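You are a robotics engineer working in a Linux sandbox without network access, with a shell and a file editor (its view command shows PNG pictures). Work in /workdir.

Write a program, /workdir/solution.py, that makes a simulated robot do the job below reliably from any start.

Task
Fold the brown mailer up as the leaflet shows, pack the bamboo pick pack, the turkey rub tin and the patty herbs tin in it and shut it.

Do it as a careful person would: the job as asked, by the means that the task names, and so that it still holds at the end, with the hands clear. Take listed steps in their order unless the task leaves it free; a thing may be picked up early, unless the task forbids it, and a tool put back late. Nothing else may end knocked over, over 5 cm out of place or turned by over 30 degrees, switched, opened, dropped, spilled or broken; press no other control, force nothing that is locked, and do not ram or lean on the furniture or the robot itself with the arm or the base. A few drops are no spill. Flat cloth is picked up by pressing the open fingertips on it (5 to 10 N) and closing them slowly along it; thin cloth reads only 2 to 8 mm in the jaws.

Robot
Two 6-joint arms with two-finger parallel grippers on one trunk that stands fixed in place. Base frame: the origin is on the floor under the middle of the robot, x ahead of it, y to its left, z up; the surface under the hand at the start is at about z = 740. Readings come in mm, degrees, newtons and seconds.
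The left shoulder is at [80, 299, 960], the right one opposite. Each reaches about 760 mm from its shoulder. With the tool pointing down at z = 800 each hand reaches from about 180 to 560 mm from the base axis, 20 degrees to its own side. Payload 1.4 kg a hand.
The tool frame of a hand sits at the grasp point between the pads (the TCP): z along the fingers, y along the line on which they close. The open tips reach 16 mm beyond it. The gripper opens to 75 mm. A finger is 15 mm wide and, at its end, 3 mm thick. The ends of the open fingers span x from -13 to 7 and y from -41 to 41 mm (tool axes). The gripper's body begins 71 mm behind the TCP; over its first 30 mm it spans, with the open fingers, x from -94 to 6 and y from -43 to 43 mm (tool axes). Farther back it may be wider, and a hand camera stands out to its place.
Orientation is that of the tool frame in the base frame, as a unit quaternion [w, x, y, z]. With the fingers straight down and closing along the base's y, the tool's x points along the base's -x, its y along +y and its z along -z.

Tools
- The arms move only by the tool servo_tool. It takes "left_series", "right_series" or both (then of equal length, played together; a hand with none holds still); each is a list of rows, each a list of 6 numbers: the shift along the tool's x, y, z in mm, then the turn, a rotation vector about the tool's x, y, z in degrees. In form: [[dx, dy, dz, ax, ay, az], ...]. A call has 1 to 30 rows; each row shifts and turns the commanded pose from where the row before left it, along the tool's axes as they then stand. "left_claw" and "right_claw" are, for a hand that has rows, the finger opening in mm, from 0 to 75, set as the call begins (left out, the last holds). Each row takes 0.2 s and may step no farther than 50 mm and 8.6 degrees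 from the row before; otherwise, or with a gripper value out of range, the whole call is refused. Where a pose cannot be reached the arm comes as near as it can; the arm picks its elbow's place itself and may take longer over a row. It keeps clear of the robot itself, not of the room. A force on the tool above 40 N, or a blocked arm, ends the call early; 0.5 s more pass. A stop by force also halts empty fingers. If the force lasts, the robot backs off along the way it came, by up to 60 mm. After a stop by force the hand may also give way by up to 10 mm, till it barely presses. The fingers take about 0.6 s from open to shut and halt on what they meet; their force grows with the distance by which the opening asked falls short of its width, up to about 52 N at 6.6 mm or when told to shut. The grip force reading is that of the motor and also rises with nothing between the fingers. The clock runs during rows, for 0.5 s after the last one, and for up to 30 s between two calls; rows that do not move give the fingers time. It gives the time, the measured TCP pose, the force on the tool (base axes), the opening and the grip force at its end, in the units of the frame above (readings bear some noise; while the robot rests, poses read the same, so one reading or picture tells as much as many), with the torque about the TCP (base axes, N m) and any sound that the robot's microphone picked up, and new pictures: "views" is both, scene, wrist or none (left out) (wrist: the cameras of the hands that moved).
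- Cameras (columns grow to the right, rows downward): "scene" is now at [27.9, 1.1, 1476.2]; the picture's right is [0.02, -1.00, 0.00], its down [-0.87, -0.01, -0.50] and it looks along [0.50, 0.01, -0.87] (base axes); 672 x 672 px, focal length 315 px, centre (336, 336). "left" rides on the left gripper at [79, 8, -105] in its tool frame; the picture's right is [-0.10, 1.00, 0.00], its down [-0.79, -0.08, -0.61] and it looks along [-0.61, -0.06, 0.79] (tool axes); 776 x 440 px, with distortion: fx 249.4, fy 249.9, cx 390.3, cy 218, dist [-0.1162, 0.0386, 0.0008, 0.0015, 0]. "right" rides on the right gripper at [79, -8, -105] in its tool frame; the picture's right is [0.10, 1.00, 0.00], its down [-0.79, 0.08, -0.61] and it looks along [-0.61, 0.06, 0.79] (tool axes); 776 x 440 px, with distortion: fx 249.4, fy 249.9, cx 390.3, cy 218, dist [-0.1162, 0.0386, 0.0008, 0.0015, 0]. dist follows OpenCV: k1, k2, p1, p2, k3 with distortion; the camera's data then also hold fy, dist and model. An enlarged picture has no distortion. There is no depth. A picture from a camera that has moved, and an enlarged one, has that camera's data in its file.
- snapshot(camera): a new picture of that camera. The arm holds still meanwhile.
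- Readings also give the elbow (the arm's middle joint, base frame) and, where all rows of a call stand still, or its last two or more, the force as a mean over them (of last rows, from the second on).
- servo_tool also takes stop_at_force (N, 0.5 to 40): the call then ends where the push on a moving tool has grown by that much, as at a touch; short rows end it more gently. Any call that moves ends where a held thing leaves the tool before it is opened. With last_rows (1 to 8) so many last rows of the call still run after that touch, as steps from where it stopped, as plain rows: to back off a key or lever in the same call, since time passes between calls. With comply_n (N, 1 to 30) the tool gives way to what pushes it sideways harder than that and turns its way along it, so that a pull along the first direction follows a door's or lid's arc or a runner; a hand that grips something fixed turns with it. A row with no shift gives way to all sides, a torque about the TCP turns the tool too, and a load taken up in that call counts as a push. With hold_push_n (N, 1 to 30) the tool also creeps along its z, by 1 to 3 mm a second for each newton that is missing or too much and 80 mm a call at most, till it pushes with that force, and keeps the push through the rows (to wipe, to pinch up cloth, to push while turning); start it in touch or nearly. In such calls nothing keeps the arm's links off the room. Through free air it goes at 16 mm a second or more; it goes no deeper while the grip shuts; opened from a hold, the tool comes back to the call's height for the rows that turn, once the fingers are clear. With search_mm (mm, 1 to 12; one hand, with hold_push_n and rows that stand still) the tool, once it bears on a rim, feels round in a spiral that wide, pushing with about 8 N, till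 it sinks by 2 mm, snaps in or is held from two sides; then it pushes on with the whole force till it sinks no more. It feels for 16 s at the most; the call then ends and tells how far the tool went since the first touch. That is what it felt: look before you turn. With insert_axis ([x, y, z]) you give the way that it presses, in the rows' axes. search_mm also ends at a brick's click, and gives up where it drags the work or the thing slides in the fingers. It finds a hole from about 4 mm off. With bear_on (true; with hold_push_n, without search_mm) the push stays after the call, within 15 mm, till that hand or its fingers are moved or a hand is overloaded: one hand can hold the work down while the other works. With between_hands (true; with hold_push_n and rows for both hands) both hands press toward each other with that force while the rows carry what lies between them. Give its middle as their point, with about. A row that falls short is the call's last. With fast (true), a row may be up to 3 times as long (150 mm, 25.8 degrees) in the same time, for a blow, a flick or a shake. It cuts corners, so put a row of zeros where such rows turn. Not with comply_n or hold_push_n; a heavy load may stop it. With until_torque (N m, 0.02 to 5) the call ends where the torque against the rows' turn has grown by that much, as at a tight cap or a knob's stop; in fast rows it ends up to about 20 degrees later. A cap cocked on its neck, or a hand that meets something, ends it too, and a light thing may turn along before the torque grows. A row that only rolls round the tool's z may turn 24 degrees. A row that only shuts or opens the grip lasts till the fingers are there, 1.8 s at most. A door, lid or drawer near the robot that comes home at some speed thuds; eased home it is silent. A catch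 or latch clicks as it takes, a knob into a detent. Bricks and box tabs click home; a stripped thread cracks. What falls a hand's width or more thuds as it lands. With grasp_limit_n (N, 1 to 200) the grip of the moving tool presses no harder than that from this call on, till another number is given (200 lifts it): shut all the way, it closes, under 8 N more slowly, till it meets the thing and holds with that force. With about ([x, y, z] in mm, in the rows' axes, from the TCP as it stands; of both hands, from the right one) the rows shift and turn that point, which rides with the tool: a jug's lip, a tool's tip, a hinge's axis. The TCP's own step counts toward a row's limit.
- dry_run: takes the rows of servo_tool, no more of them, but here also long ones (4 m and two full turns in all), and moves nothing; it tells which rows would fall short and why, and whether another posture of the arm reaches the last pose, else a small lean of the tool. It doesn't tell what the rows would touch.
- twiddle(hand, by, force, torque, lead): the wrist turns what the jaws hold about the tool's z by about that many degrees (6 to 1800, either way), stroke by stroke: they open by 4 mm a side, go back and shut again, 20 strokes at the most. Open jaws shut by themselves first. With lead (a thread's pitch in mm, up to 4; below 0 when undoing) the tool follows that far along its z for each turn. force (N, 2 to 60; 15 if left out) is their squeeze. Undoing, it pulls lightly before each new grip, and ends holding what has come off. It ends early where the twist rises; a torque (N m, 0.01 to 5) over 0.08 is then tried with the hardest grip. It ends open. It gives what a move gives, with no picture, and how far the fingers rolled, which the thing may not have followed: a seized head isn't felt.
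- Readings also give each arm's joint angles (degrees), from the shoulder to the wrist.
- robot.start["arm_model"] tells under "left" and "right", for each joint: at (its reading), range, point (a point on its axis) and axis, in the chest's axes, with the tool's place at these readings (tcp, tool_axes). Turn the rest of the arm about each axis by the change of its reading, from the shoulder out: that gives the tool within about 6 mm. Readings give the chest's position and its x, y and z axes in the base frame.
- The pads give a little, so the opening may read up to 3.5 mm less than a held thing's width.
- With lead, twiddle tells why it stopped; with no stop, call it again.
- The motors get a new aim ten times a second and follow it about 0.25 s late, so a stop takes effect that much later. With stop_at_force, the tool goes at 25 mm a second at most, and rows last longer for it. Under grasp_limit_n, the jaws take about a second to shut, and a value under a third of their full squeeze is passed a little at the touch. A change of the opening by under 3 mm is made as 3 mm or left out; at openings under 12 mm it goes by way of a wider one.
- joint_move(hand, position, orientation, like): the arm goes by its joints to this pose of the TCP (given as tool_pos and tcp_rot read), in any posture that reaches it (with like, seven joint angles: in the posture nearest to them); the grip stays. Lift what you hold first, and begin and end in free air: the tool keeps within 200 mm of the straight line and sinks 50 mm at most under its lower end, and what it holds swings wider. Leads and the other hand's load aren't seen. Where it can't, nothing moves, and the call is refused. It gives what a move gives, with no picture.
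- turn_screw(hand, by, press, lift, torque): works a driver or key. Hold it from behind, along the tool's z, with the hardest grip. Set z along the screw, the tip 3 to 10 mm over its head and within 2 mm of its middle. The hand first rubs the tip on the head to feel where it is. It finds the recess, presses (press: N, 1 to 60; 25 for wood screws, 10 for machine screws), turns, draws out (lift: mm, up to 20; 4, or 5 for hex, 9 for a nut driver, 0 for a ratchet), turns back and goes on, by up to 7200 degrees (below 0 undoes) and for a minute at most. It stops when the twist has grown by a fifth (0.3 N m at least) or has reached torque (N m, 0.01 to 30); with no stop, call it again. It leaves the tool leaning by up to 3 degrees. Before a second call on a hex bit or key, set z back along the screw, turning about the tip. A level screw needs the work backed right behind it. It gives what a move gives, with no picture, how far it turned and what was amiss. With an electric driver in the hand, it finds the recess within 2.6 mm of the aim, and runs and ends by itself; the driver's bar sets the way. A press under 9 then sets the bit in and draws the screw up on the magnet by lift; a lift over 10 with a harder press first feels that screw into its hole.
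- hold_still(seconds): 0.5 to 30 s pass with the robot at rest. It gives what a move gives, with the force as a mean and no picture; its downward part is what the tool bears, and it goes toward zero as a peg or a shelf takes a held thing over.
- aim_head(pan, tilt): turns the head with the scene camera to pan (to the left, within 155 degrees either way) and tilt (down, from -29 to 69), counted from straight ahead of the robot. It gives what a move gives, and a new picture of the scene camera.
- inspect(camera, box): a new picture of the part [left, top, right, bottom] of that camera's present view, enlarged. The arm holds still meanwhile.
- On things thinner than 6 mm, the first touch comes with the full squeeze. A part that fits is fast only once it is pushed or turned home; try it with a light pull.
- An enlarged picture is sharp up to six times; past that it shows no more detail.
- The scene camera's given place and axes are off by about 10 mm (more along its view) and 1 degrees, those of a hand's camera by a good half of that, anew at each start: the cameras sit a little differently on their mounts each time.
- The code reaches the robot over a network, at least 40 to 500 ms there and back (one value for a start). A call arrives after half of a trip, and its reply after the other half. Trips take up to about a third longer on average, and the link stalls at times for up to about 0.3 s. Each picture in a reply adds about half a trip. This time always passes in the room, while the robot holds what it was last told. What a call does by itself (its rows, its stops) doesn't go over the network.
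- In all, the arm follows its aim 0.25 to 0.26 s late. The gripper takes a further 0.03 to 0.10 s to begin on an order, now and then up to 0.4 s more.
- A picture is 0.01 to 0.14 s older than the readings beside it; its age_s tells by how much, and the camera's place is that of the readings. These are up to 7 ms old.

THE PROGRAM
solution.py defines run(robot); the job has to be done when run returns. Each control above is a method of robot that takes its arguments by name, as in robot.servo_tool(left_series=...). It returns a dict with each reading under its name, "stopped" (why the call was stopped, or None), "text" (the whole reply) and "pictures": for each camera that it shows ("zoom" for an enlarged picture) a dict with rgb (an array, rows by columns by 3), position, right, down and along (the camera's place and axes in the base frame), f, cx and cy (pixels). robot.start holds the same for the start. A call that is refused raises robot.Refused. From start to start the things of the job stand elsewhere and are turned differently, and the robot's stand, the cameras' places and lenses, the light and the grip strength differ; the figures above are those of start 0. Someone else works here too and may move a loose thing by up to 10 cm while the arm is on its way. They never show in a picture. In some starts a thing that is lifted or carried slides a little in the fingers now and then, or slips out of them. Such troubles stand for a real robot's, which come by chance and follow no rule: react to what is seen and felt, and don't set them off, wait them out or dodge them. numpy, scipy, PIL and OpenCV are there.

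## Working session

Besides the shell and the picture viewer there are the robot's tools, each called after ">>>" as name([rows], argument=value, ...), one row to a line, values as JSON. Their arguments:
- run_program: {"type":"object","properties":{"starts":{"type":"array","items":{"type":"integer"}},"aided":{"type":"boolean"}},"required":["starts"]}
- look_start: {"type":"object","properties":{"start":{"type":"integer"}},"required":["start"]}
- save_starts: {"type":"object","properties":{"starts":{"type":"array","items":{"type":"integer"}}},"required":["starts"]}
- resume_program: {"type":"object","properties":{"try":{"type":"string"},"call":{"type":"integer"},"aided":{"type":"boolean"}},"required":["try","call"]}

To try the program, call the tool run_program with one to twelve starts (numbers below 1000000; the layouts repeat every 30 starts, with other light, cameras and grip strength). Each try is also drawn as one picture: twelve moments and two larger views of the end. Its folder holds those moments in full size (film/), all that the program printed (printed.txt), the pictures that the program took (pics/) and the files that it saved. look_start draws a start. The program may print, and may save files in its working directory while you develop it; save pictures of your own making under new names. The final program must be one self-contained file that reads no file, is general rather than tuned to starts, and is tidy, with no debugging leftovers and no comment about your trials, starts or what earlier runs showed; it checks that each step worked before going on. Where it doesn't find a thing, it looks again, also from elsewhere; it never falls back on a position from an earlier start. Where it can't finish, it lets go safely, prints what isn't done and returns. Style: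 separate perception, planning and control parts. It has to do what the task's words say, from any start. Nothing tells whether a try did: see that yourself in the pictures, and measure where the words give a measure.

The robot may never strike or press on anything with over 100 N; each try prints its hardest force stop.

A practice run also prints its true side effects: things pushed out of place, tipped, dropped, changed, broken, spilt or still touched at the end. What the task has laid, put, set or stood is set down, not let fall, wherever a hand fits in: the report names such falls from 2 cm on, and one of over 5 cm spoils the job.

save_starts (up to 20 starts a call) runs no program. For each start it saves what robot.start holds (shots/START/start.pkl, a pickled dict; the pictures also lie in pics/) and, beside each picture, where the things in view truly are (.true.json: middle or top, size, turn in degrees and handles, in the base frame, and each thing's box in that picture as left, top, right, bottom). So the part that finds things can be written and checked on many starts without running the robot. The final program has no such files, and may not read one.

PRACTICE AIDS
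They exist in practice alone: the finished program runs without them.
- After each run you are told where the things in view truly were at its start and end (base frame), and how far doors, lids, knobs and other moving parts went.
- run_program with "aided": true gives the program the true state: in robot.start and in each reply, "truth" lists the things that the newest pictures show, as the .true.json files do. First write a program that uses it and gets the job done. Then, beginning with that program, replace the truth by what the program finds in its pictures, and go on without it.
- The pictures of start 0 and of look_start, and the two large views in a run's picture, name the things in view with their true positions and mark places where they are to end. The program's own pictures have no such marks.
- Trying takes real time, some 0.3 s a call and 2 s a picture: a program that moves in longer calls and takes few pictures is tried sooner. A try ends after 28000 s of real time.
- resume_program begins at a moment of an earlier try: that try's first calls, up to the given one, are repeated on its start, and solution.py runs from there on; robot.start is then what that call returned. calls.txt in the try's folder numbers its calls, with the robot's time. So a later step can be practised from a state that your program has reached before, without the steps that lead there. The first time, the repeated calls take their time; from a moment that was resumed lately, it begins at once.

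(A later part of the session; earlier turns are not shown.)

```bash
cd /workdir && cat src/60_job.py src/62_prepare.py src/66_pack.py
```

```text
# ======================================================================================
# Control: the state of the job, and moves that several steps use
# ======================================================================================

class Job:
    """What is known of the work.  The holder is the hand that keeps the mailer still; `grips` names gripped panels."""

    def __init__(self, robot):
        self.rig = Rig(robot)
        self.mailer = self.seen = self.layout = self.holder = None
        self.grips, self.seats, self.places = {}, {}, {}
        self.latched = set()

    # -- looking --

    def look(self, searches=((30, 3), (110, 3), (60, 30))):
        """Corrects what is expected of the mailer by pictures of all cameras.

        Each search tells how far off its place (mm) and its creases (degrees) may be; the first that fits is taken.
        """
        rig, expected = self.rig, self.mailer
        held = {hand: panel for hand, panel in self.grips.items() if panel in PANELS}
        for hand, panel in held.items():
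            if rig.opening(hand) < 1:
                raise Trouble(f"the panel '{panel}' has slipped from the {hand} hand")
        holds = [(panel, rig.point(hand, PADS), self.seats[hand]) for hand, panel in held.items()]
        sights = [rig.sight(rig.view(hand)) for hand in HANDS]
        for reach, doubt in searches:
            scene = rig.sight(rig.close_view(expected.point("floor", 0, 40, 40), 270 + reach))
            doubts = {crease: 0.3 if crease in self.latched else doubt for crease in CREASES}
            mailer, agreement = Tracker(expected, self.seen, doubts, sights + [scene], holds).locate(reach)
            if agreement > 0.6:
                self.mailer = self.seen = mailer
                for hand in held:
                    self._note_seat(hand)
                return
        raise Trouble("the mailer is not seen as it should be")

    def look_afresh(self):
        """Finds out how the mailer has sprung back after it was let go: from afar, then from both sides."""
        self.mailer = self.seen = self.mailer.moved(levelled(self.mailer.place))
        self.look(((40, 30), (110, 30)))
        for hand in HANDS:
            self.stand_by(hand)
        self.look(((30, 15),))

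    def _note_seat(self, hand):
        """Notes where on the flat blank a hand grips."""
        pads = carry(inverse(self.mailer.frame(self.grips[hand])), self.rig.point(hand, PADS))
        self.seats[hand] = pads * [1, 1, 0] + [0, 0, CARD / 2]

    def expect(self, angles):
        self.mailer = self.mailer.folded(angles)

    def find_blank(self):
        """Finds the flat blank.  Gives the picture that shows it."""
        rig = self.rig
        for _ in range(3):
            rough = find_blank(rig.look_over())
            if rough is not None:
                view = rig.close_view(carry(rough, BLANK_PIVOT), 290)
                sighting = fit_blank(view, rough)
                if sighting is not None:
                    self.mailer = self.seen = Mailer(levelled(view.camera @ sighting))
                    return view
        raise Trouble("the flat mailer was not found")

    def find_items(self, items):
        """Finds items on the table; where the head camera doesn't see one, the hands look for it."""
        rig, found = self.rig, {}

        def search(view):
            for item in items:
                sighting = find_item(view, item)
                if sighting is not None and sighting[1] > found.get(item, (None, 0.5))[1]:
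                    found[item] = sighting
            return len(found) == len(items)

        spots = [(self.places[item][:3, 3], 190) for item in items if item in self.places]
        spots += [((470, y, TABLE_Z), 300) for y in (310, -310, 0)]
        lookouts = [(hand, y) for y in (380, 150) for hand in HANDS]
        if not any(search(rig.close_view(*spot)) for spot in spots) and \
                not any(search(self._view_from_above(*lookout)) for lookout in lookouts):
            raise Trouble(" and ".join(item.name for item in items if item not in found) + " not found")
        self.places.update({item: place for item, (place, _) in found.items()})

    def _view_from_above(self, hand, y):
        self.rig.swing({hand: tool_at([360, outward(hand) * y, 1000], hand_turn(0, 0))})
        view = self.rig.view(hand)
        self.park(hand)
        return view

    # -- free moves --

    def park(self, *hands):
        self.rig.swing({hand: parked(hand) for hand in hands})

    def stand_by(self, hand):
        self.rig.swing({hand: beside(self.mailer, hand)})

    def let_go(self, hand, opening=28):
        """Takes the force off a hand, opens it by so much if it grips, and draws it back along its fingers."""
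        rig, tool = self.rig, self.rig.tool(hand)
        if self.holder == hand:
            self.holder = None
        self.work(hand, tool)
        if self.grips.pop(hand, None):
            self.work(hand, tool, claw=min(rig.opening(hand) + opening, WIDE_OPEN), grasp_limit_n=200, wait=2)
        else:
            tool = raised(tool, 15)
        self.work(hand, tool, backed_off(tool, 75), speed=150)

    def hover(self, slides):
        """Brings the shut fingers over the starts of their slides."""
        self.rig.swing({hand: raised(slide.aim(0).tool, 45) for hand, slide in slides.items()}, claws=dict.fromkeys(slides, 0))

    def slide(self, slides, press=3.5):
        """Presses the shut fingers on a thing and slides it over the table."""
        rig = self.rig
        rig.follow({hand: [raised(slide.aim(0).tool, 9)] for hand, slide in slides.items()}, speed=80)
        rig.follow({hand: [raised(slide.aim(0).tool, -3), slide.aim(0, press)] for hand, slide in slides.items()}, speed=GENTLY)
        rig.follow({hand: [slide.aim(share, press, 0.5 * press) for share in (0.02, 0.25, 0.5, 0.75, 1)]
                    for hand, slide in slides.items()}, speed=80)
        rig.follow({hand: [Aim(rig.tool(hand), press * DOWN, rig.goal[hand].point), rig.tool(hand), raised(rig.tool(hand), 50)]
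                    for hand in slides})

    # -- one hand holds the mailer, the other works on it --

    def approach(self, hand, plan, opening):
        """Brings a hand near the aim that a plan gives for the mailer, and makes sure that the mailer is still there."""
        for _ in range(3):
            place = self.mailer.place
            self.rig.swing({hand: raised(backed_off(plan(self.mailer).tool, 70), 12)}, claws={hand: opening})
            self.look()
            if apart(self.mailer.place, place) < 20:
                return plan(self.mailer)
            self.rig.line(hand, raised(self.rig.goal[hand].tool, 50))
        raise Trouble("the mailer doesn't lie still")

    def hold(self, hand, plan, force=18.0):
        """Presses the mailer on the table."""
        rig, aim = self.rig, self.approach(hand, plan, 0)
        rig.line(hand, raised(aim.tool, 9), speed=90)
        rig.line(hand, raised(aim.tool, -3), speed=GENTLY)
        force = min(force, rig.strongest(hand, DOWN, aim.point, lag=85))
        self.holder = hand
        self.work(hand, Aim(rig.tool(hand), force * DOWN, aim.point), speed=90)
        self.look()

    def work(self, hand, *aims, claw=None, **options):
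        """Moves a hand through aims, while the holder takes its push."""
        paths = {hand: [aim if isinstance(aim, Aim) else Aim(aim) for aim in aims]}
        if self.holder == other(hand):
            held = self.rig.goal[self.holder]
            if self.grips.get(self.holder) == "lid":
                paths[self.holder] = [Aim(held.tool, 5 * DOWN, held.point).against(aim) for aim in paths[hand]]
            else:
                paths[self.holder] = [Aim(held.tool, [*(-0.55 * aim.force[:2]), held.force[2]], held.point)
                                      for aim in paths[hand]]
        self.rig.follow(paths, claws=None if claw is None else {hand: claw}, **options)

    def pinch(self, hand, aim, panel, force=200, layers=1):
        """Shuts the fingers on a panel and checks that they have it."""
        self.grips[hand] = panel
        self.work(hand, aim, claw=0, grasp_limit_n=force, wait=4)
        if abs(self.rig.opening(hand) - layers * CARD + 0.5) > 1.5 * layers:
            raise Trouble(f"the {hand} hand missed the panel '{panel}'")
        self._note_seat(hand)

    def push_through(self, sweep, end, speed=80):
        """Brings the shut fingers to a panel and folds it to an angle.  Gives the force that this took."""
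        rig, hand, start = self.rig, sweep.hand, sweep.start
        ready = sweep.aim(start, gap=16)
        rig.swing({hand: backed_off(ready.tool, 50)}, claws={hand: 0})
        self.work(hand, ready, sweep.aim(start, gap=2), speed=90)
        angles = np.linspace(start, end, int((end - start) / 12) + 2)[1:]
        self.work(hand, *[sweep.aim(angle, sweep.force(angle)) for angle in angles], speed=speed)
        return sweep.force(end)


# ======================================================================================
# Steps: getting ready
# ======================================================================================

def calibrate(job):
    """Shows the blank to all cameras, to learn where the hands and the cameras truly are."""
    rig = job.rig
    job.park(*HANDS)
    job.find_blank()
    place, views = job.mailer.place, []
    for hand in HANDS:
        for goal in calibration_poses(hand, place):
            if rig.arms[hand].ease(goal) > 2:
                rig.swing({hand: goal}, claws={hand: WIDE_OPEN})
                views.append(rig.view(hand))
        job.park(hand)
    scene = job.find_blank()
    if apart(job.mailer.place, place) > 5:
        raise Trouble("the mailer was moved meanwhile")
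    sightings = rig.calibration.add_round(job.mailer.place, scene, views)
    rig.models_changed()
    job.mailer = Mailer(on_table(*rig.calibration.places[-1]))
    if sightings < 3:
        raise Trouble("a hand camera did not see the mailer")


def survey(job):
    job.park(*HANDS)
    job.find_blank()
    job.find_items(ITEMS)
    job.layout = Layout(Table(job.rig.overview, job.mailer.place, job.places), job.rig.arms)


def stow(job, item, obstacles):
    """Slides an item to a spot beside the work."""
    hand, spot = hand_for(job.places[item]), job.layout.stowage(item, job.places, obstacles)
    job.hover({hand: item_slide(job.rig.arms[hand], item, job.places[item], spot)})
    if item_in_view(job, hand, item) < 15:
        job.slide({hand: item_slide(job.rig.arms[hand], item, job.places[item], spot)})
        job.places[item] = pose(spot)
    job.park(hand)
    job.find_items([item])


def item_in_view(job, hand, item):
    """Looks at an item with the hand that is over it.  Gives how far it lies from where it was thought to be."""
    sighting = find_item(job.rig.view(hand), item)
    if sighting is None:
        return np.inf
    known, job.places[item] = job.places[item], sighting[0]
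    return np.linalg.norm(known[:3, 3] - sighting[0][:3, 3])


def make_room(job):
    """Clears the items out of the way and turns the blank so that its front wall is next to the robot."""
    layout = job.layout
    job.park(*HANDS)
    for _ in range(16):
        job.find_blank()
        place = job.mailer.place
        in_the_way = [item for item in ITEMS if not layout.is_stowed(item, job.places)]
        if in_the_way:
            stow(job, max(in_the_way, key=lambda item: abs(job.places[item][1, 3])), carry(place, BORDER))
        elif not layout.is_laid_ready(place):
            slides = layout.blank_slides(place, layout.next_blank_place(place, job.places))
            job.hover(slides)
            job.look()
            if apart(job.mailer.place, place) < 15:
                job.slide(slides, press=5)
            job.park(*HANDS)
        else:
            return
    raise Trouble("the mailer could not be laid ready")


# ======================================================================================
# Steps: packing
# ======================================================================================

GENTLE_GRIP = 10.0


def set_box_free(job):
    """Leaves the box standing at its home, with both hands out of the way."""
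    if job.holder is None:
        job.park(*HANDS)
        job.look()
        if apart(job.mailer.place, job.layout.at()) < 35:
            return
        hold_front_wall(job, hand_for(job.mailer.place))
    job.rig.line(job.holder, wall_grip(job.mailer.folded({"front": 88}), job.holder))
    job.let_go(job.holder)
    job.park(*HANDS)
    job.look()


def pick_up(job, item):
    """Takes an item off the table.  Gives the hand that has it, and the pose in which it took it."""
    rig = job.rig
    job.find_items([item])
    for _ in range(6):
        if not job.layout.is_handy(item, job.places):
            stow(job, item, job.mailer.point("floor", 0, 0, 0))
            continue
        hand = hand_for(job.places[item])
        rig.swing({hand: raised(item_pick(rig.arms[hand], item, job.places) @ item_seat(item), 45)}, claws={hand: WIDE_OPEN})
        if item_in_view(job, hand, item) < 15:
            break
        job.park(hand)
        job.find_items([item])
    else:
        raise Trouble(f"the {item.name} could not be reached")
    tool = item_pick(rig.arms[hand], item, job.places) @ item_seat(item)
    rig.line(hand, raised(tool, 24))
    rig.settle(hand, within=2)
    rig.line(hand, tool, speed=60)
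    job.grips[hand] = item.name
    rig.line(hand, tool, claw=0, grasp_limit_n=GENTLE_GRIP, wait=7)
    rig.line(hand, raised(tool, 26), speed=60)
    return hand, tool


def is_held(job, hand, item):
    return -6 < job.rig.opening(hand) - item.width < 4


def check_held(job, hand, item):
    if not is_held(job, hand, item):
        raise Trouble(f"the {item.name} is not in the hand")


def put_back(job, hand, tool):
    """Sets an item down where it was taken."""
    rig, now = job.rig, job.rig.goal[hand].tool
    if np.linalg.norm((now - tool)[:2, 3]) > 5:
        rig.line(hand, raised(now, tool[2, 3] + 80 - now[2, 3]))
        rig.glide(hand, raised(tool, 80))
    rig.line(hand, tool, speed=60)


def put_in(job, item, hand):
    rig, seat = job.rig, item_seat(item)
    check_held(job, hand, item)
    rig.glide(hand, item_way_in(job.mailer, item, hand)[0] @ seat)
    check_held(job, hand, item)
    job.look()
    way = [frame @ seat for frame in item_way_in(job.mailer, item, hand)]
    rig.line(hand, *way[:4])
    check_held(job, hand, item)
    rig.settle(hand, within=1.5)
    rig.line(hand, *way[4:], speed=40)
    del job.grips[hand]
    rig.line(hand, way[-1], claw=item.width + 9, grasp_limit_n=200, wait=2)
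    rig.line(hand, backed_off(way[-1], 100))
    job.stand_by(hand)
    job.park(hand)


def place_inside(job, item):
    """Where an item lies on the mailer's floor (in the mailer's frame), or None."""
    sighting = find_item(job.rig.close_view(job.mailer.point("floor", 0, 0, 20), 150), item, CARD)
    if sighting is None:
        return None
    place = inverse(job.mailer.place) @ sighting[0]
    return place if abs(place[0, 3]) < HALF_LENGTH and abs(place[1, 3]) < HALF_DEPTH else None


def bring_to_berth(job, item, place):
    hand = "left" if place[0, 3] < -10 else "right"
    way = nudge(job.mailer, hand, item, place)
    job.stand_by(hand)
    job.rig.swing({hand: way[0].tool}, claws={hand: 0})
    job.rig.line(hand, way[1])
    job.rig.settle(hand, within=2)
    job.rig.line(hand, *way[2:-1], speed=50)
    job.rig.line(hand, way[-1])
    job.stand_by(hand)
    job.park(hand)


def pack(job, item):
    set_box_free(job)
    if place_inside(job, item) is None:
        hand, tool = pick_up(job, item)
        try:
            put_in(job, item, hand)
        finally:
            if hand in job.grips and is_held(job, hand, item):
                put_back(job, hand, tool)
    for nudges_left in (2, 1, 0):
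        job.look()
        place = place_inside(job, item)
        if place is None:
            raise Trouble(f"the {item.name} is not seen in the mailer")
        if item.is_berthed(place) or not nudges_left:
            break
        bring_to_berth(job, item, place)
    job.places.pop(item, None)
```

```bash
cd /workdir && cat src/68_shut.py src/70_run.py src/40_plan.py dev/harness.py tools/mock.py
```

```text
# ======================================================================================
# Steps: the lid
# ======================================================================================

def clamp_lid(job, hand):
    rig, fingers = job.rig, LidHand(hand)

    def open_clamp():
        return pose(fingers.clamp(job.mailer).tool[:3, 3], fingers.clamp(job.mailer.folded({"lid": -6})).tool[:3, :3])

    job.stand_by(hand)
    rig.swing({hand: backed_off(open_clamp(), 100)}, claws={hand: 55})
    rig.settle(hand, within=2)
    job.look()
    mailer = job.mailer
    job.work(hand, open_clamp(), speed=90)
    job.pinch(hand, fingers.clamp(mailer), "lid")
    job.expect({"lid": 12})
    job.work(hand, fingers.clamp(mailer, 5), fingers.clamp(job.mailer, 5), speed=60)
    job.holder = hand
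    job.look()


def fold_wing(job, hand):
    """Rolls a wing on to the lid with one finger, and pinches both."""
    rig, fingers, mailer = job.rig, LidHand(hand), job.mailer
    start = mailer.angles[fingers.wing]
    ready = fingers.folding(mailer, start, gap=22)
    rig.swing({hand: backed_off(ready.tool, 40)}, claws={hand: WIDE_OPEN})
    job.work(hand, ready, fingers.folding(mailer, start, gap=6), speed=90)
    job.work(hand, *[fingers.folding(mailer, angle, 3.3 * min((angle - start) / 15, 1))
                     for angle in np.linspace(start, 130, 11)[1:]], speed=80)
    job.work(hand, fingers.pinching(mailer), claw=45, speed=40, wait=1)
    job.pinch(hand, fingers.pinching(mailer), "lid", layers=2)
    job.expect({fingers.wing: 172})
    rig.follow({hand: [fingers.clamp(mailer, 4)], other(hand): [LidHand(other(hand)).clamp(mailer, 1)]})
    job.holder = hand
    job.look()


def let_go_of_lid(job, hand, opening, distance):
    tool, job.holder = job.rig.tool(hand), other(hand)
    job.work(hand, tool)
    del job.grips[hand]
    job.work(hand, tool, claw=opening, wait=2)
    job.work(hand, backed_off(LidHand(hand).clamp(job.mailer).tool, distance))


def lower_lid(job, angle):
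    """Both hands lower the lid part of the way, and slide the mailer to where the right wrist can go on."""
    mailer, place = job.mailer, on_table(480, 0, -82)
    states = [mailer.moved(blend(mailer.place, place, share)).folded({"lid": (1 - share) * mailer.angles["lid"] + share * angle})
              for share in np.linspace(0, 1, 6)[1:]]
    job.rig.follow({hand: [LidHand(hand).clamp(state, 2.5) for state in states] for hand in HANDS}, speed=70)
    job.mailer = states[-1]
    job.look()


def tuck_in(job):
    """The left hand folds the tuck flap under the lid, and the right one lowers it behind the front wall."""
    rig, mailer = job.rig, job.mailer
    force = job.push_through(tuck_sweep(mailer), 122, speed=70)
    states = [mailer.folded({"lid": angle}) for angle in np.linspace(mailer.angles["lid"], 66, 4)[1:]]
    pushes = [tuck_sweep(state).aim(122, force) for state in states]
    rig.follow({"left": pushes, "right": [LidHand("right").clamp(state, 5).against(push) for state, push in zip(states, pushes)]},
               speed=50)
    job.mailer = states[-1].folded({"tuck": 102})
    job.work("left", tuck_sweep(job.mailer).aim(108, 1), tuck_sweep(job.mailer).aim(100, gap=15), speed=70)
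    job.look()


def hand_lid_over(job):
    """The left hand comes on top of the lid, and the right one lets go of it."""
    job.work("left", raised(job.rig.goal["left"].tool, 55), lid_press(job.mailer, gap=15), lid_press(job.mailer, 2), speed=90)
    job.holder = None
    job.let_go("right", opening=11)
    job.stand_by("right")
    job.expect({"wing+": 102})
    job.look()


def press_lid_home(job):
    rig, mailer = job.rig, job.mailer
    presses = [(max(angle, mailer.angles["lid"]), force) for angle, force in ((75, 4), (83, 5), (90, 7), (90, 12))]
    rig.line("left", *[lid_press(mailer.folded({"lid": angle}), force) for angle, force in presses], speed=50, wait=3)
    job.expect({"lid": 90, "tuck": 90, "wing+": 100, "wing-": 100})
    rig.line("left", lid_press(job.mailer), lid_press(job.mailer, gap=50), speed=80)
    job.stand_by("left")
    job.look()


def jog_mailer(job):
    """Gives the mailer a few short pushes from behind, so that a tin which has crept under the tuck flap slides back."""
    rig, mailer = job.rig, job.mailer
    rig.swing({"left": jog(mailer, 85, 125)}, claws={"left": 0})
    rig.line("left", jog(mailer, 85))
    rig.line("left", *[jog(mailer, y) for y in (48, 75, 36, 63, 24, 51)], speed=200)
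    rig.line("left", jog(mailer, 51, 125))
    job.mailer = mailer.moved(mailer.place @ pose([0, -38, 0]))
    job.stand_by("left")
    job.look()


def fold_lid_down(job):
    set_box_free(job)
    clamp_lid(job, "left")
    job.stand_by("right")
    fold_wing(job, "right")
    let_go_of_lid(job, "left", 30, 95)
    fold_wing(job, "left")
    lower_lid(job, 53)
    let_go_of_lid(job, "left", 18, 60)
    job.expect({"wing-": 102})
    job.look()
    tuck_in(job)
    hand_lid_over(job)
    press_lid_home(job)


def shut(job):
    if job.mailer.angles["lid"] < 60:
        fold_lid_down(job)
    for _ in range(2):
        if job.mailer.angles["lid"] < 86:
            jog_mailer(job)
            job.rig.swing({"left": lid_press(job.mailer, gap=50).tool})
            press_lid_home(job)
    job.park(*HANDS)
    if job.mailer.angles["lid"] < 86:
        raise Trouble("the lid doesn't stay shut")


# ======================================================================================
# The job
# ======================================================================================

STEPS = [
    ("calibrate the cameras", calibrate),
    ("find the things", survey),
    ("lay the mailer ready", make_room),
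    ("calibrate at the place of work", calibrate),
    ("fold the back and front walls", fold_long_walls),
    ("fold the left ears", partial(fold_ears, hand="left")),
    ("fold the right ears", partial(fold_ears, hand="right")),
    ("fold the right side wall", partial(fold_side, hand="right")),
    ("fold the left side wall", partial(fold_side, hand="left")),
    *[("pack the " + item.name, partial(pack, item=item)) for item in ITEMS],
    ("shut the lid", shut),
]
TRIES = 3


def let_go_of_all(job):
    for hand in sorted(HANDS, key=lambda hand: hand == job.holder):
        at_work = hand in job.grips or job.rig.point(hand)[2] < TABLE_Z + 190
        for move in [job.let_go] * int(at_work) + [job.park]:
            try:
                move(hand)
            except Trouble as trouble:
                print(f"While letting go: {trouble}")


def carry_out(job, name, step):
    """Tries a step till it works.  Gives whether it did."""
    for tried in range(TRIES):
        try:
            if tried and step not in (calibrate, survey, make_room):
                job.look_afresh()
            step(job)
            return True
        except Trouble as trouble:
            print(f"Trying to {name}: {trouble}")
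            let_go_of_all(job)
    return False


def run(robot):
    job = Job(robot)
    for index, (name, step) in enumerate(STEPS):
        if not carry_out(job, name, step):
            print("Not done: " + "; ".join(name for name, _ in STEPS[index:]))
            return
    print("The mailer is folded, packed and shut.")
# ======================================================================================
# Planning: hand poses
# ======================================================================================

DOWN = np.array([0.0, 0.0, -1.0])


class Aim:
    """A true tool pose to go to, and the force (and torque, N mm) with which a point of the tool is to push there."""

    def __init__(self, tool, force=(0, 0, 0), point=TIP, torque=(0, 0, 0)):
        self.tool, self.force, self.point = tool, np.array(force, float), np.array(point, float)
        self.torque = np.array(torque, float)

    def place(self):
        return carry(self.tool, self.point)

    def against(self, pushing):
        """This aim for a hand that also has to bear the push of another."""
        return Aim(self.tool, self.force - pushing.force, self.point,
                   self.torque - np.cross(pushing.place() - self.place(), pushing.force))


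def hand_turn(heading, lean, roll=0.0):
    """Fingers leaning from straight down toward a heading.  At roll 0 the camera trails, at 90 it is on their right."""
    return rot_z(heading) @ rot_y(-lean) @ rot_z(roll) @ POINTING_DOWN


def tool_at(place, rotation, point=TIP):
    """The tool pose that puts a point of the tool at this place."""
    return pose(np.asarray(place, float) - rotation @ np.asarray(point, float), rotation)


def other(hand):
    return "right" if hand == "left" else "left"


def outward(hand):
    return 1 if hand == "left" else -1


def parked(hand):
    return tool_at([270, outward(hand) * 400, 950], hand_turn(0, 0))


def calibration_poses(hand, place):
    """Varied poses from which the hand camera sees much of the blank."""
    side = outward(hand)
    middle = carry(place, [0, 40, 0])
    middle[:2] = np.clip(middle[0], 400, 480), side * max(side * middle[1], -50)
    settings = [(-30, 70, 110, 20, 10, 10), (-20, 60, 80, 45, 40, -60), (40, -20, 100, 45, 20, 50),
                (0, 100, 80, 80, 35, 85), (-60, -30, 90, 20, 25, -75), (50, 40, 120, 10, 35, 0),
                (-10, -50, 80, 60, 10, -20)]
    return [tool_at(middle + [dx, side * dy, height], hand_turn(-side * heading, lean, side * roll))
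            for dx, dy, height, heading, lean, roll in settings]


def side_of(hand):
    """The side of the mailer's x on which a hand works."""
    return -outward(hand)


def attitude(mailer, hand, inward, back, spin):
    """Fingers leaning toward the mailer's middle and toward its back.  Spin 0: camera outward, 90: to the front."""
    side = side_of(hand)
    return (rot_z(yaw_of(mailer.place)) @ rot_y(side * inward) @ rot_x(back) @ rot_z(90 + side * (90 - spin))
            @ POINTING_DOWN)


def beside(mailer, hand):
    """Where a hand waits between two jobs on its side of the mailer."""
    return tool_at(mailer.point("floor", side_of(hand) * 265, -30, 135), attitude(mailer, hand, 25, 12, 45))


def backed_off(tool, distance):
    return shifted(tool, -distance * tool[:3, 2])


def raised(tool, height):
    return shifted(tool, -height * DOWN)


def leading_corner(rotation, opening, direction):
    """The point of the fingertips that comes first in a direction (tool frame)."""
    corners = np.array([[x, side * (opening / 2 + 3), TIP[2]] for x in (-7, 6) for side in (-1, 1)])
    lead = corners @ rotation.T @ unit(direction)
    weights = np.exp(lead - lead.max())
    return weights @ corners / weights.sum()


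def touch(place, rotation, direction, force=(0, 0, 0), opening=0):
    """The fingertips touching a place as they come along a direction."""
    corner = leading_corner(rotation, opening, direction)
    return Aim(tool_at(place, rotation, corner), force, corner)


def grip(mailer, panel, spot, heading, face, force=(0, 0, 0)):
    """The fingertips on both faces of a panel, pointing along a heading of the flat blank; tool y is its z * face."""
    z, y = mailer.direction(panel, cos(heading), sin(heading), 0), mailer.direction(panel, 0, 0, face)
    return Aim(tool_at(mailer.point(panel, *spot, CARD / 2), np.c_[np.cross(y, z), y, z]), force)


def between(table, key):
    """A row of a table, interpolated at a value of its first column."""
    table = np.array(table, float)
    return [np.interp(key, table[:, 0], column) for column in table.T[1:]]


"""Development only: logging, truth, checkpoints, data set."""
import sys, os, time, pickle, glob, traceback, copy
import core
from core import *
np.set_printoptions(precision=1,suppress=True,linewidth=200)
MOCK=False; AIDED=True; WRISTS=True
LOG=open('log.txt','a'); T0=time.time()
def log(*a): print(*a,file=LOG,flush=True)
core.print=log
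class Wrap:
    def __init__(s,robot,n=0): s.r=robot; s.n=n; s.start=robot.start; s.Refused=robot.Refused; s.last=robot.start
    def __getattr__(s,k):
        def f(**kw):
            s.n+=1; r=getattr(s.r,k)(**kw); s.last=r
            sh=[q for q in r if 'out of reach' in q]
            if sh or r.get('stopped'): log('  !!',s.n,k,r.get('stopped'),[(q[:5],str(r[q])[:150]) for q in sh])
            if r.get('heard'): log('  sound',s.n,r['heard'])
            return r
        return f
NAMES={'front wall':'front','back wall':'back','lid':'lid','tuck flap':'tuck'}
for a,b in (('front ear','front_ear'),('back ear','back_ear'),('outer wall','outer'),('wall top','rim'),('inner wall','inner'),('lid wing','wing')):
    NAMES['right '+a]=b+'+'; NAMES['left '+a]=b+'-'
SHORT={n:(n[0]+'e'+n[-1] if 'ear' in n else n[0]+n[-1] if n[-1] in '+-' else n[0].upper()) for n in PANELS}
PIV={'wing':(87,172.8),'front_ear':(95,-88.8),'back_ear':(95,88.8),'rim':(161.2,0),'outer':(98.2,0),'inner':(168,0),'lid':(0,119.5),'tuck':(0,229),'back':(0,56.4),'front':(0,-56.4)}
def fmt(a): return ' '.join(f'{SHORT[k]}{v:.0f}' for k,v in a.items() if abs(v)>1.5)
def true_mailer(things,old=None):
    """Mailer in the true base frame from a truth list."""
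    ang={NAMES[t['name'][13:]]:t['now'] for t in things if 'now' in t}
    m=[t for t in things if t['name']=='brown mailer']
    place=on_table(*m[0]['centre'][:2],m[0]['yaw']) if m else old.place
    ml=Mailer(np.eye(4),{**(old.angles if old else {}),**ang}); src=[];dst=[]
    for t in things:
        n=NAMES.get(t['name'][13:])
        if not n: continue
        k=PANELS[n].parent; ok=True
        while k!='floor': ok&=k in ang; k=PANELS[k].parent
        if ok: p=PIV[n.rstrip('+-')]; src.append(ml.point(n,p[0]*(-1 if n[-1]=='-' else 1),p[1],1.4)); dst.append(t['pivot'])
    if m: src.append((0,0,1.4)); dst.append(m[0]['centre'])
    if len(src)>=3:
        v=minimise(lambda v:np.r_[(carry(place@twist(v),src)-dst).ravel(),v[3:]*.1],np.zeros(6),5); place=place@twist(v)
    if np.degrees(np.arccos(min(place[2,2],1)))<1.2 and place[2,3]<742: place=levelled(place)
    ml.place=place
    return ml,ang
def truth_text(r):
    o=''; ang={}
    for t in r.get('truth') or []:
        n=t['name']
        if n=='brown mailer': o=f"[{t['centre'][0]:.0f},{t['centre'][1]:.0f},{t['yaw']:.0f}"+(f" t{t['tilt']:.0f}" if t['tilt']>1 else '')+'] '+o
        elif 'now' in t: ang[NAMES[n[13:]]]=t['now']
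        elif 'centre' in t and JOB and JOB[0].step_name[:3] in ('lay','pac','shu'):
            c=np.array(t['centre']); m=[u for u in r['truth'] if u['name']=='brown mailer']
            if m and np.linalg.norm(c[:2]-m[0]['centre'][:2])<90: c=carry(inverse(on_table(*m[0]['centre'][:2],m[0]['yaw'])),c); n=n.upper()
            o+=f"{n[:3]}({c[0]:.0f},{c[1]:.0f},{c[2]:.0f}) "
    return o+fmt({k:v for k,v in ang.items() if not (JOB and k in JOB[0].latched)})
JOB=[]; LAST_T=['']
def where():
    st=[f for f in traceback.extract_stack() if f.filename.endswith(('core.py','solution.py')) and f.name not in('work','line','follow','swing','run','carry_out','look','locate','<genexpr>')]
    return '>'.join(f.name for f in st[-2:])+f':{st[-1].lineno}' if st else ''
play0=Rig._play
def play(rig,aims,claws=None,**k):
    try: play0(rig,aims,claws,**k)
    finally:
        if not MOCK:
            job=JOB[0]; I=job.mailer.place[:3,:3].T if job.mailer else np.eye(3); o=''
            for h in aims:
                g=rig.goal[h]; f=lambda v:','.join(f'{x:.0f}' for x in v)
                o+=f" {h[0]}<{f(I@(rig.point(h,g.point)-g.place()))}|{f(I@rig.push(h,g.point))}|{rig.opening(h):.1f}>"
            light(job)
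            t=truth_text(rig.reply); log(rig.robot.n,where(),o,t if t!=LAST_T[0] else ''); LAST_T[0]=t
Rig._play=play
RIG_KEYS=('sent','goal','joints','trim','leads'); JOB_KEYS=('mailer','seen','holder','grips','seats','places','latched','step_name')
def light(job):
    with open('light.pkl','ab') as f: pickle.dump((job.rig.robot.n,{k:getattr(job.rig,k) for k in RIG_KEYS},{k:getattr(job,k) for k in JOB_KEYS}),f)
def load_at(robot,run,start,step,call):
    """State right after a moving call (or a look) of an earlier try."""
    job=load(robot,run,start,step); f=open(f'/workdir/runs/{run:03d}_start{start}/light.pkl','rb'); got=None
    try:
        while True:
            r=pickle.load(f)
            if r[0]<=call: got=r
    except EOFError: pass
    job.rig.__dict__.update(got[1]); job.__dict__.update(got[2]); job.rig.robot.n=call; job.rig.reply=robot.start
    return job
def slim(v):
    v=copy.copy(v); v.rgb=None; v.raw=cv2.imencode('.png',v.raw)[1]; return v
def fat(v):
    v.raw=cv2.imdecode(v.raw,1); v.rgb=cv2.GaussianBlur(v.raw.astype(np.float32),(0,0),0.8); return v
def gauge_from(job,things):
    m=[t for t in things if t['name']=='brown mailer']
    if m: job.gauge=job.mailer.place@inverse(on_table(*m[0]['centre'][:2],m[0]['yaw'])); log('gauge',job.gauge[:2,3],f'{yaw_of(job.gauge):.2f}')
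THINGS={}; view0=Rig.view; locate0=Tracker.locate; look0=Job.look
def view(rig,*a,**k):
    v=view0(rig,*a,**k); THINGS.update({t['name']:t for t in rig.robot.last.get('truth') or []}); return v
Rig.view=view
def look(job,*a,**k):
    if MOCK: job.seen=job.mailer; return
    THINGS.clear(); look0(job,*a,**k); light(job)
Job.look=look
def locate(tr,reach):
    t0=time.time(); m,agree=locate0(tr,reach); job=JOB[0]; rig=job.rig; ml,ang,err=m,{},''
    if THINGS and hasattr(job,'gauge'):
        ml,ang=true_mailer(list(THINGS.values()),Mailer(inverse(job.gauge)@m.place,m.angles)); ml=Mailer(job.gauge@ml.place,ml.angles)
        e=difference(m.place,ml.place); err=' '.join(f'{SHORT[c]}{m.angles[c]-ml.angles[c]:+.0f}' for c in ang if abs(m.angles[c]-ml.angles[c])>4)
        if np.linalg.norm(e[:2])>3 or abs(e[5])>1.2 or abs(m.tilt()-ml.tilt())>2: err+=f' {e}'
    pickle.dump(dict(where=where(),step=job.step_name,views={s.view.name:slim(s.view) for s in tr.sights},prior=tr.expected,truth=ml,known=list(ang),arms=rig.arms,holds=tr.holds,
        spreads=dict(zip(CREASES,tr.spreads[6:])),seen=job.seen,levels={k:np.median(v) for k,v in rig.calibration.card_brownness.items()},
        joints={h:rig.read_joints(h) for h in HANDS},openings={h:rig.opening(h) for h in HANDS},holder=job.holder,grips=dict(job.grips)),open(f'look_{rig.robot.n:03d}.pkl','wb'))
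    log(rig.robot.n,'LOOK',where(),m.place[:2,3],f'{yaw_of(m.place):.1f}',f'tilt {m.tilt():.0f}' if abs(m.tilt())>1 else '',fmt({c:a for c,a in m.angles.items() if abs(a)>4 and c not in job.latched}),
        f'| off {apart(tr.expected.place,m.place):.0f} a{agree:.2f}',f'ERR {err}' if err else '',f"t={rig.reply['time']:.0f} real={time.time()-T0:.0f}")
    return m,agree
Tracker.locate=locate
inside0=core.place_inside
def inside(job,item):
    p=inside0(job,item); log('inside',item.name[:3],None if p is None else p[:2,3],truth_text(job.rig.robot.last)); return p
core.place_inside=inside
Rig.reply_of_picture=property(lambda rig:rig.robot.last)
Item.__reduce__=lambda s:(item_named,(s.name,))
def item_named(n): return next(i for i in ITEMS if i.name==n)
def save(job,name):
    if MOCK: return
    rb=job.rig.robot; job.rig.robot=None
    for v,_,_ in job.rig.calibration.fingertips: v.raw=v.rgb=None
    pickle.dump((rb.n,job),open(f'ck_{name}.pkl','wb')); job.rig.robot=rb
def load(robot,run,start,name):
    n,job=pickle.load(open(f'/workdir/runs/{run:03d}_start{start}/ck_{name}.pkl','rb')); job.rig.robot=Wrap(robot,n); JOB[:]=[job]
    return job
def new_job(robot):
    job=Job(Wrap(robot)); JOB[:]=[job]; job.step_name=''; return job
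def go(job,first=0,last=99,tries=None):
    if tries: core.TRIES=tries
    for i,(name,step) in enumerate(core.STEPS):
        if not first<=i<=last: continue
        job.step_name=name; log(f'=== {i} {name} call {job.rig.robot.n}'); save(job,i)
        if not carry_out(job,name,step): log('FAILED',i,name); print('FAILED',i,name); return False
        if step is calibrate and not MOCK:
            c=job.rig.calibration; n=len(c.sightings); m=c._misses(np.concatenate([c.arms[h].errors for h in HANDS]+[c.scene_errors]+c.places))
            log('cal',[s[0][0] for s in c.sightings].count('l'),'of',n,'tips',len(c.fingertips),'rms',np.sqrt((m[:6*n]**2).reshape(-1,6).mean(0)),'scene',c.scene_errors,m[6*n+4*len(c.fingertips):][:6*len(c.places)])
            gauge_from(job,job.rig.robot.last.get('truth') or [])
        if step is survey: log('front',job.layout.table.front,'home',job.layout.home,'flat',job.layout.flat[0,3],{i.name[:3]:p[:2,3] for i,p in job.places.items()})
    save(job,min(last+1,len(core.STEPS))); log('END call',job.rig.robot.n); return True
def quiet(f):
    def run(robot):
        try: f(robot)
        except Exception as e:
            log('EXC',[f'{os.path.basename(t.filename)}:{t.lineno}' for t in traceback.extract_tb(e.__traceback__)[1:]],repr(e)); print('EXC',repr(e))
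            if MOCK: raise
    return run
"""Runs the steps against a perfect kinematic robot without pictures. usage: mock.py layout first last ; env CHECK=1 for clearances"""
import sys,os,pickle,glob,json,traceback; sys.path.insert(0,'/workdir/dev'); os.chdir('/tmp'); open('log.txt','w')
import harness, core
from core import *
np.set_printoptions(precision=0,suppress=True); del print
FRONTS=[170,225,295,315,250,175,210,195,180,245,205,305,215,235,355,205,190,275,315,250,295,210,200,195,245,325,225,300,245,205]
class Mock:
    Refused=Exception; start=None
    def bind(s,job): s.job=job; s.rig=job.rig; s.T=dict(job.rig.sent); s.q={h:job.rig.read_joints(h) for h in HANDS}; s.w={h:job.rig.opening(h) for h in HANDS}; s.t=0
    def reply(s):
        r=dict(stopped=None,text='',time=s.t,pictures={})
        for h in HANDS:
            x,y,z,w=Rotation.from_matrix(s.T[h][:3,:3]).as_quat(); q=s.q[h]
            r.update({h+'_tool_pos':s.T[h][:3,3],h+'_tcp_rot':[w,x,y,z],h+'_joint angles':[q[0],q[1],0,*q[2:]],h+'_grip_width':s.w[h],h+'_ft_force':[0,0,0],h+'_finger_force':0})
        return r
    def servo_tool(s,**k):
        for h in HANDS:
            for row in k.get(h+'_series',[]): assert np.linalg.norm(row[:3])<=50 and np.linalg.norm(row[3:])<=8.6,row
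            s.w[h]=k.get(h+'_claw',s.w[h]); g=s.job.grips.get(h)
            if g and k.get(h+'_claw')==0: s.w[h]=next((i.width for i in ITEMS if i.name==g),3)
        for h in HANDS:
            if k.get(h+'_series'): s.q[h]=s.rig.joints[h]; s.T[h]=s.rig.arms[h].as_read(s.q[h])
        s.t+=.7+.2*max(len(k.get(h+'_series',[])) for h in HANDS)
        r=s.reply()
        if k.get('grasp_limit_n')==5: r['heard']='click, click'
        return r
    def hold_still(s,**k): return s.reply()
    def snapshot(s,camera,box=None):
        p=dict(rgb=np.zeros((8,8,3),np.uint8),position=[0,0,1500],right=[0,-1,0],down=[-1,0,0],along=[0,0,-1],f=300,cx=4,cy=4); r=s.reply(); r['pictures']={camera:p,'zoom':p}; return r
    inspect=snapshot
class FakeTable:
    def __init__(s,front): s.front=front
    def room(s,p): p=np.atleast_2d(p); return np.maximum(np.minimum(np.hypot(np.maximum(s.front+455-p[:,0],0),np.maximum(np.abs(p[:,1])-230,0)),520-np.abs(p[:,1])),0)
m=Mock(); harness.MOCK=True
if os.environ.get('CHECK'): exec(open('/workdir/tools/mock_check.py').read())
def one(s,first,last):
    m.start=pickle.load(open(f'/workdir/shots/{s}/start.pkl','rb')); job=harness.new_job(m); m.bind(job); tr={}
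    for f in glob.glob(f'/workdir/shots/{s}/pics/*.true.json'): tr.update({t['name']:t for t in json.load(open(f))['things']})
    P=lambda n:on_table(*tr[n]['centre'][:2],tr[n]['yaw'])
    job.mailer=job.seen=Mailer(P('brown mailer')); job.places={i:P(i.name) for i in ITEMS}; packed=set(); out=[]
    Job.find_blank=Job.find_items=lambda *a:None; core.item_in_view=lambda *a:0; core.Table=lambda *a:FakeTable(FRONTS[s]); Rig.look_over=lambda r:None
    seq={i:[None,pose([i.berth[0]+15*i.round,-22*i.round,0])] for i in ITEMS}; core.place_inside=lambda job,i:seq[i].pop(0) if seq[i] else pose([*i.berth,0])
    Calibration.add_round=lambda c,p,sc,v:(c.places.append([*p[:2,3],yaw_of(p)]),out.append(f'cal{len(v)}'),9)[2]
    def slide(job,sl,**k):
        slide0(job,sl,**k); x=list(sl.values())[0]
        if len(sl)==2: job.mailer=Mailer(pose(x.step[:3])@about(x.middle,turn(x.step[3:]))@job.mailer.place); p=job.mailer.place; out.append(f'B{p[:2,3]}{yaw_of(p):.0f}')
        else: out.append(f'i{x.point(1)[:2]}')
    Job.slide=slide
    core.print=lambda t:out.append(t)
    harness.go(job,first,last,tries=1); sys.stdout.write(' '.join(map(str,(s,round(m.t),'s',job.rig.robot.n,'calls',*out)))+'\n')
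slide0=Job.slide
for s in (range(30) if sys.argv[1]=='all' else map(int,sys.argv[1].split(','))): one(s,int(sys.argv[2]),int(sys.argv[3]))
```

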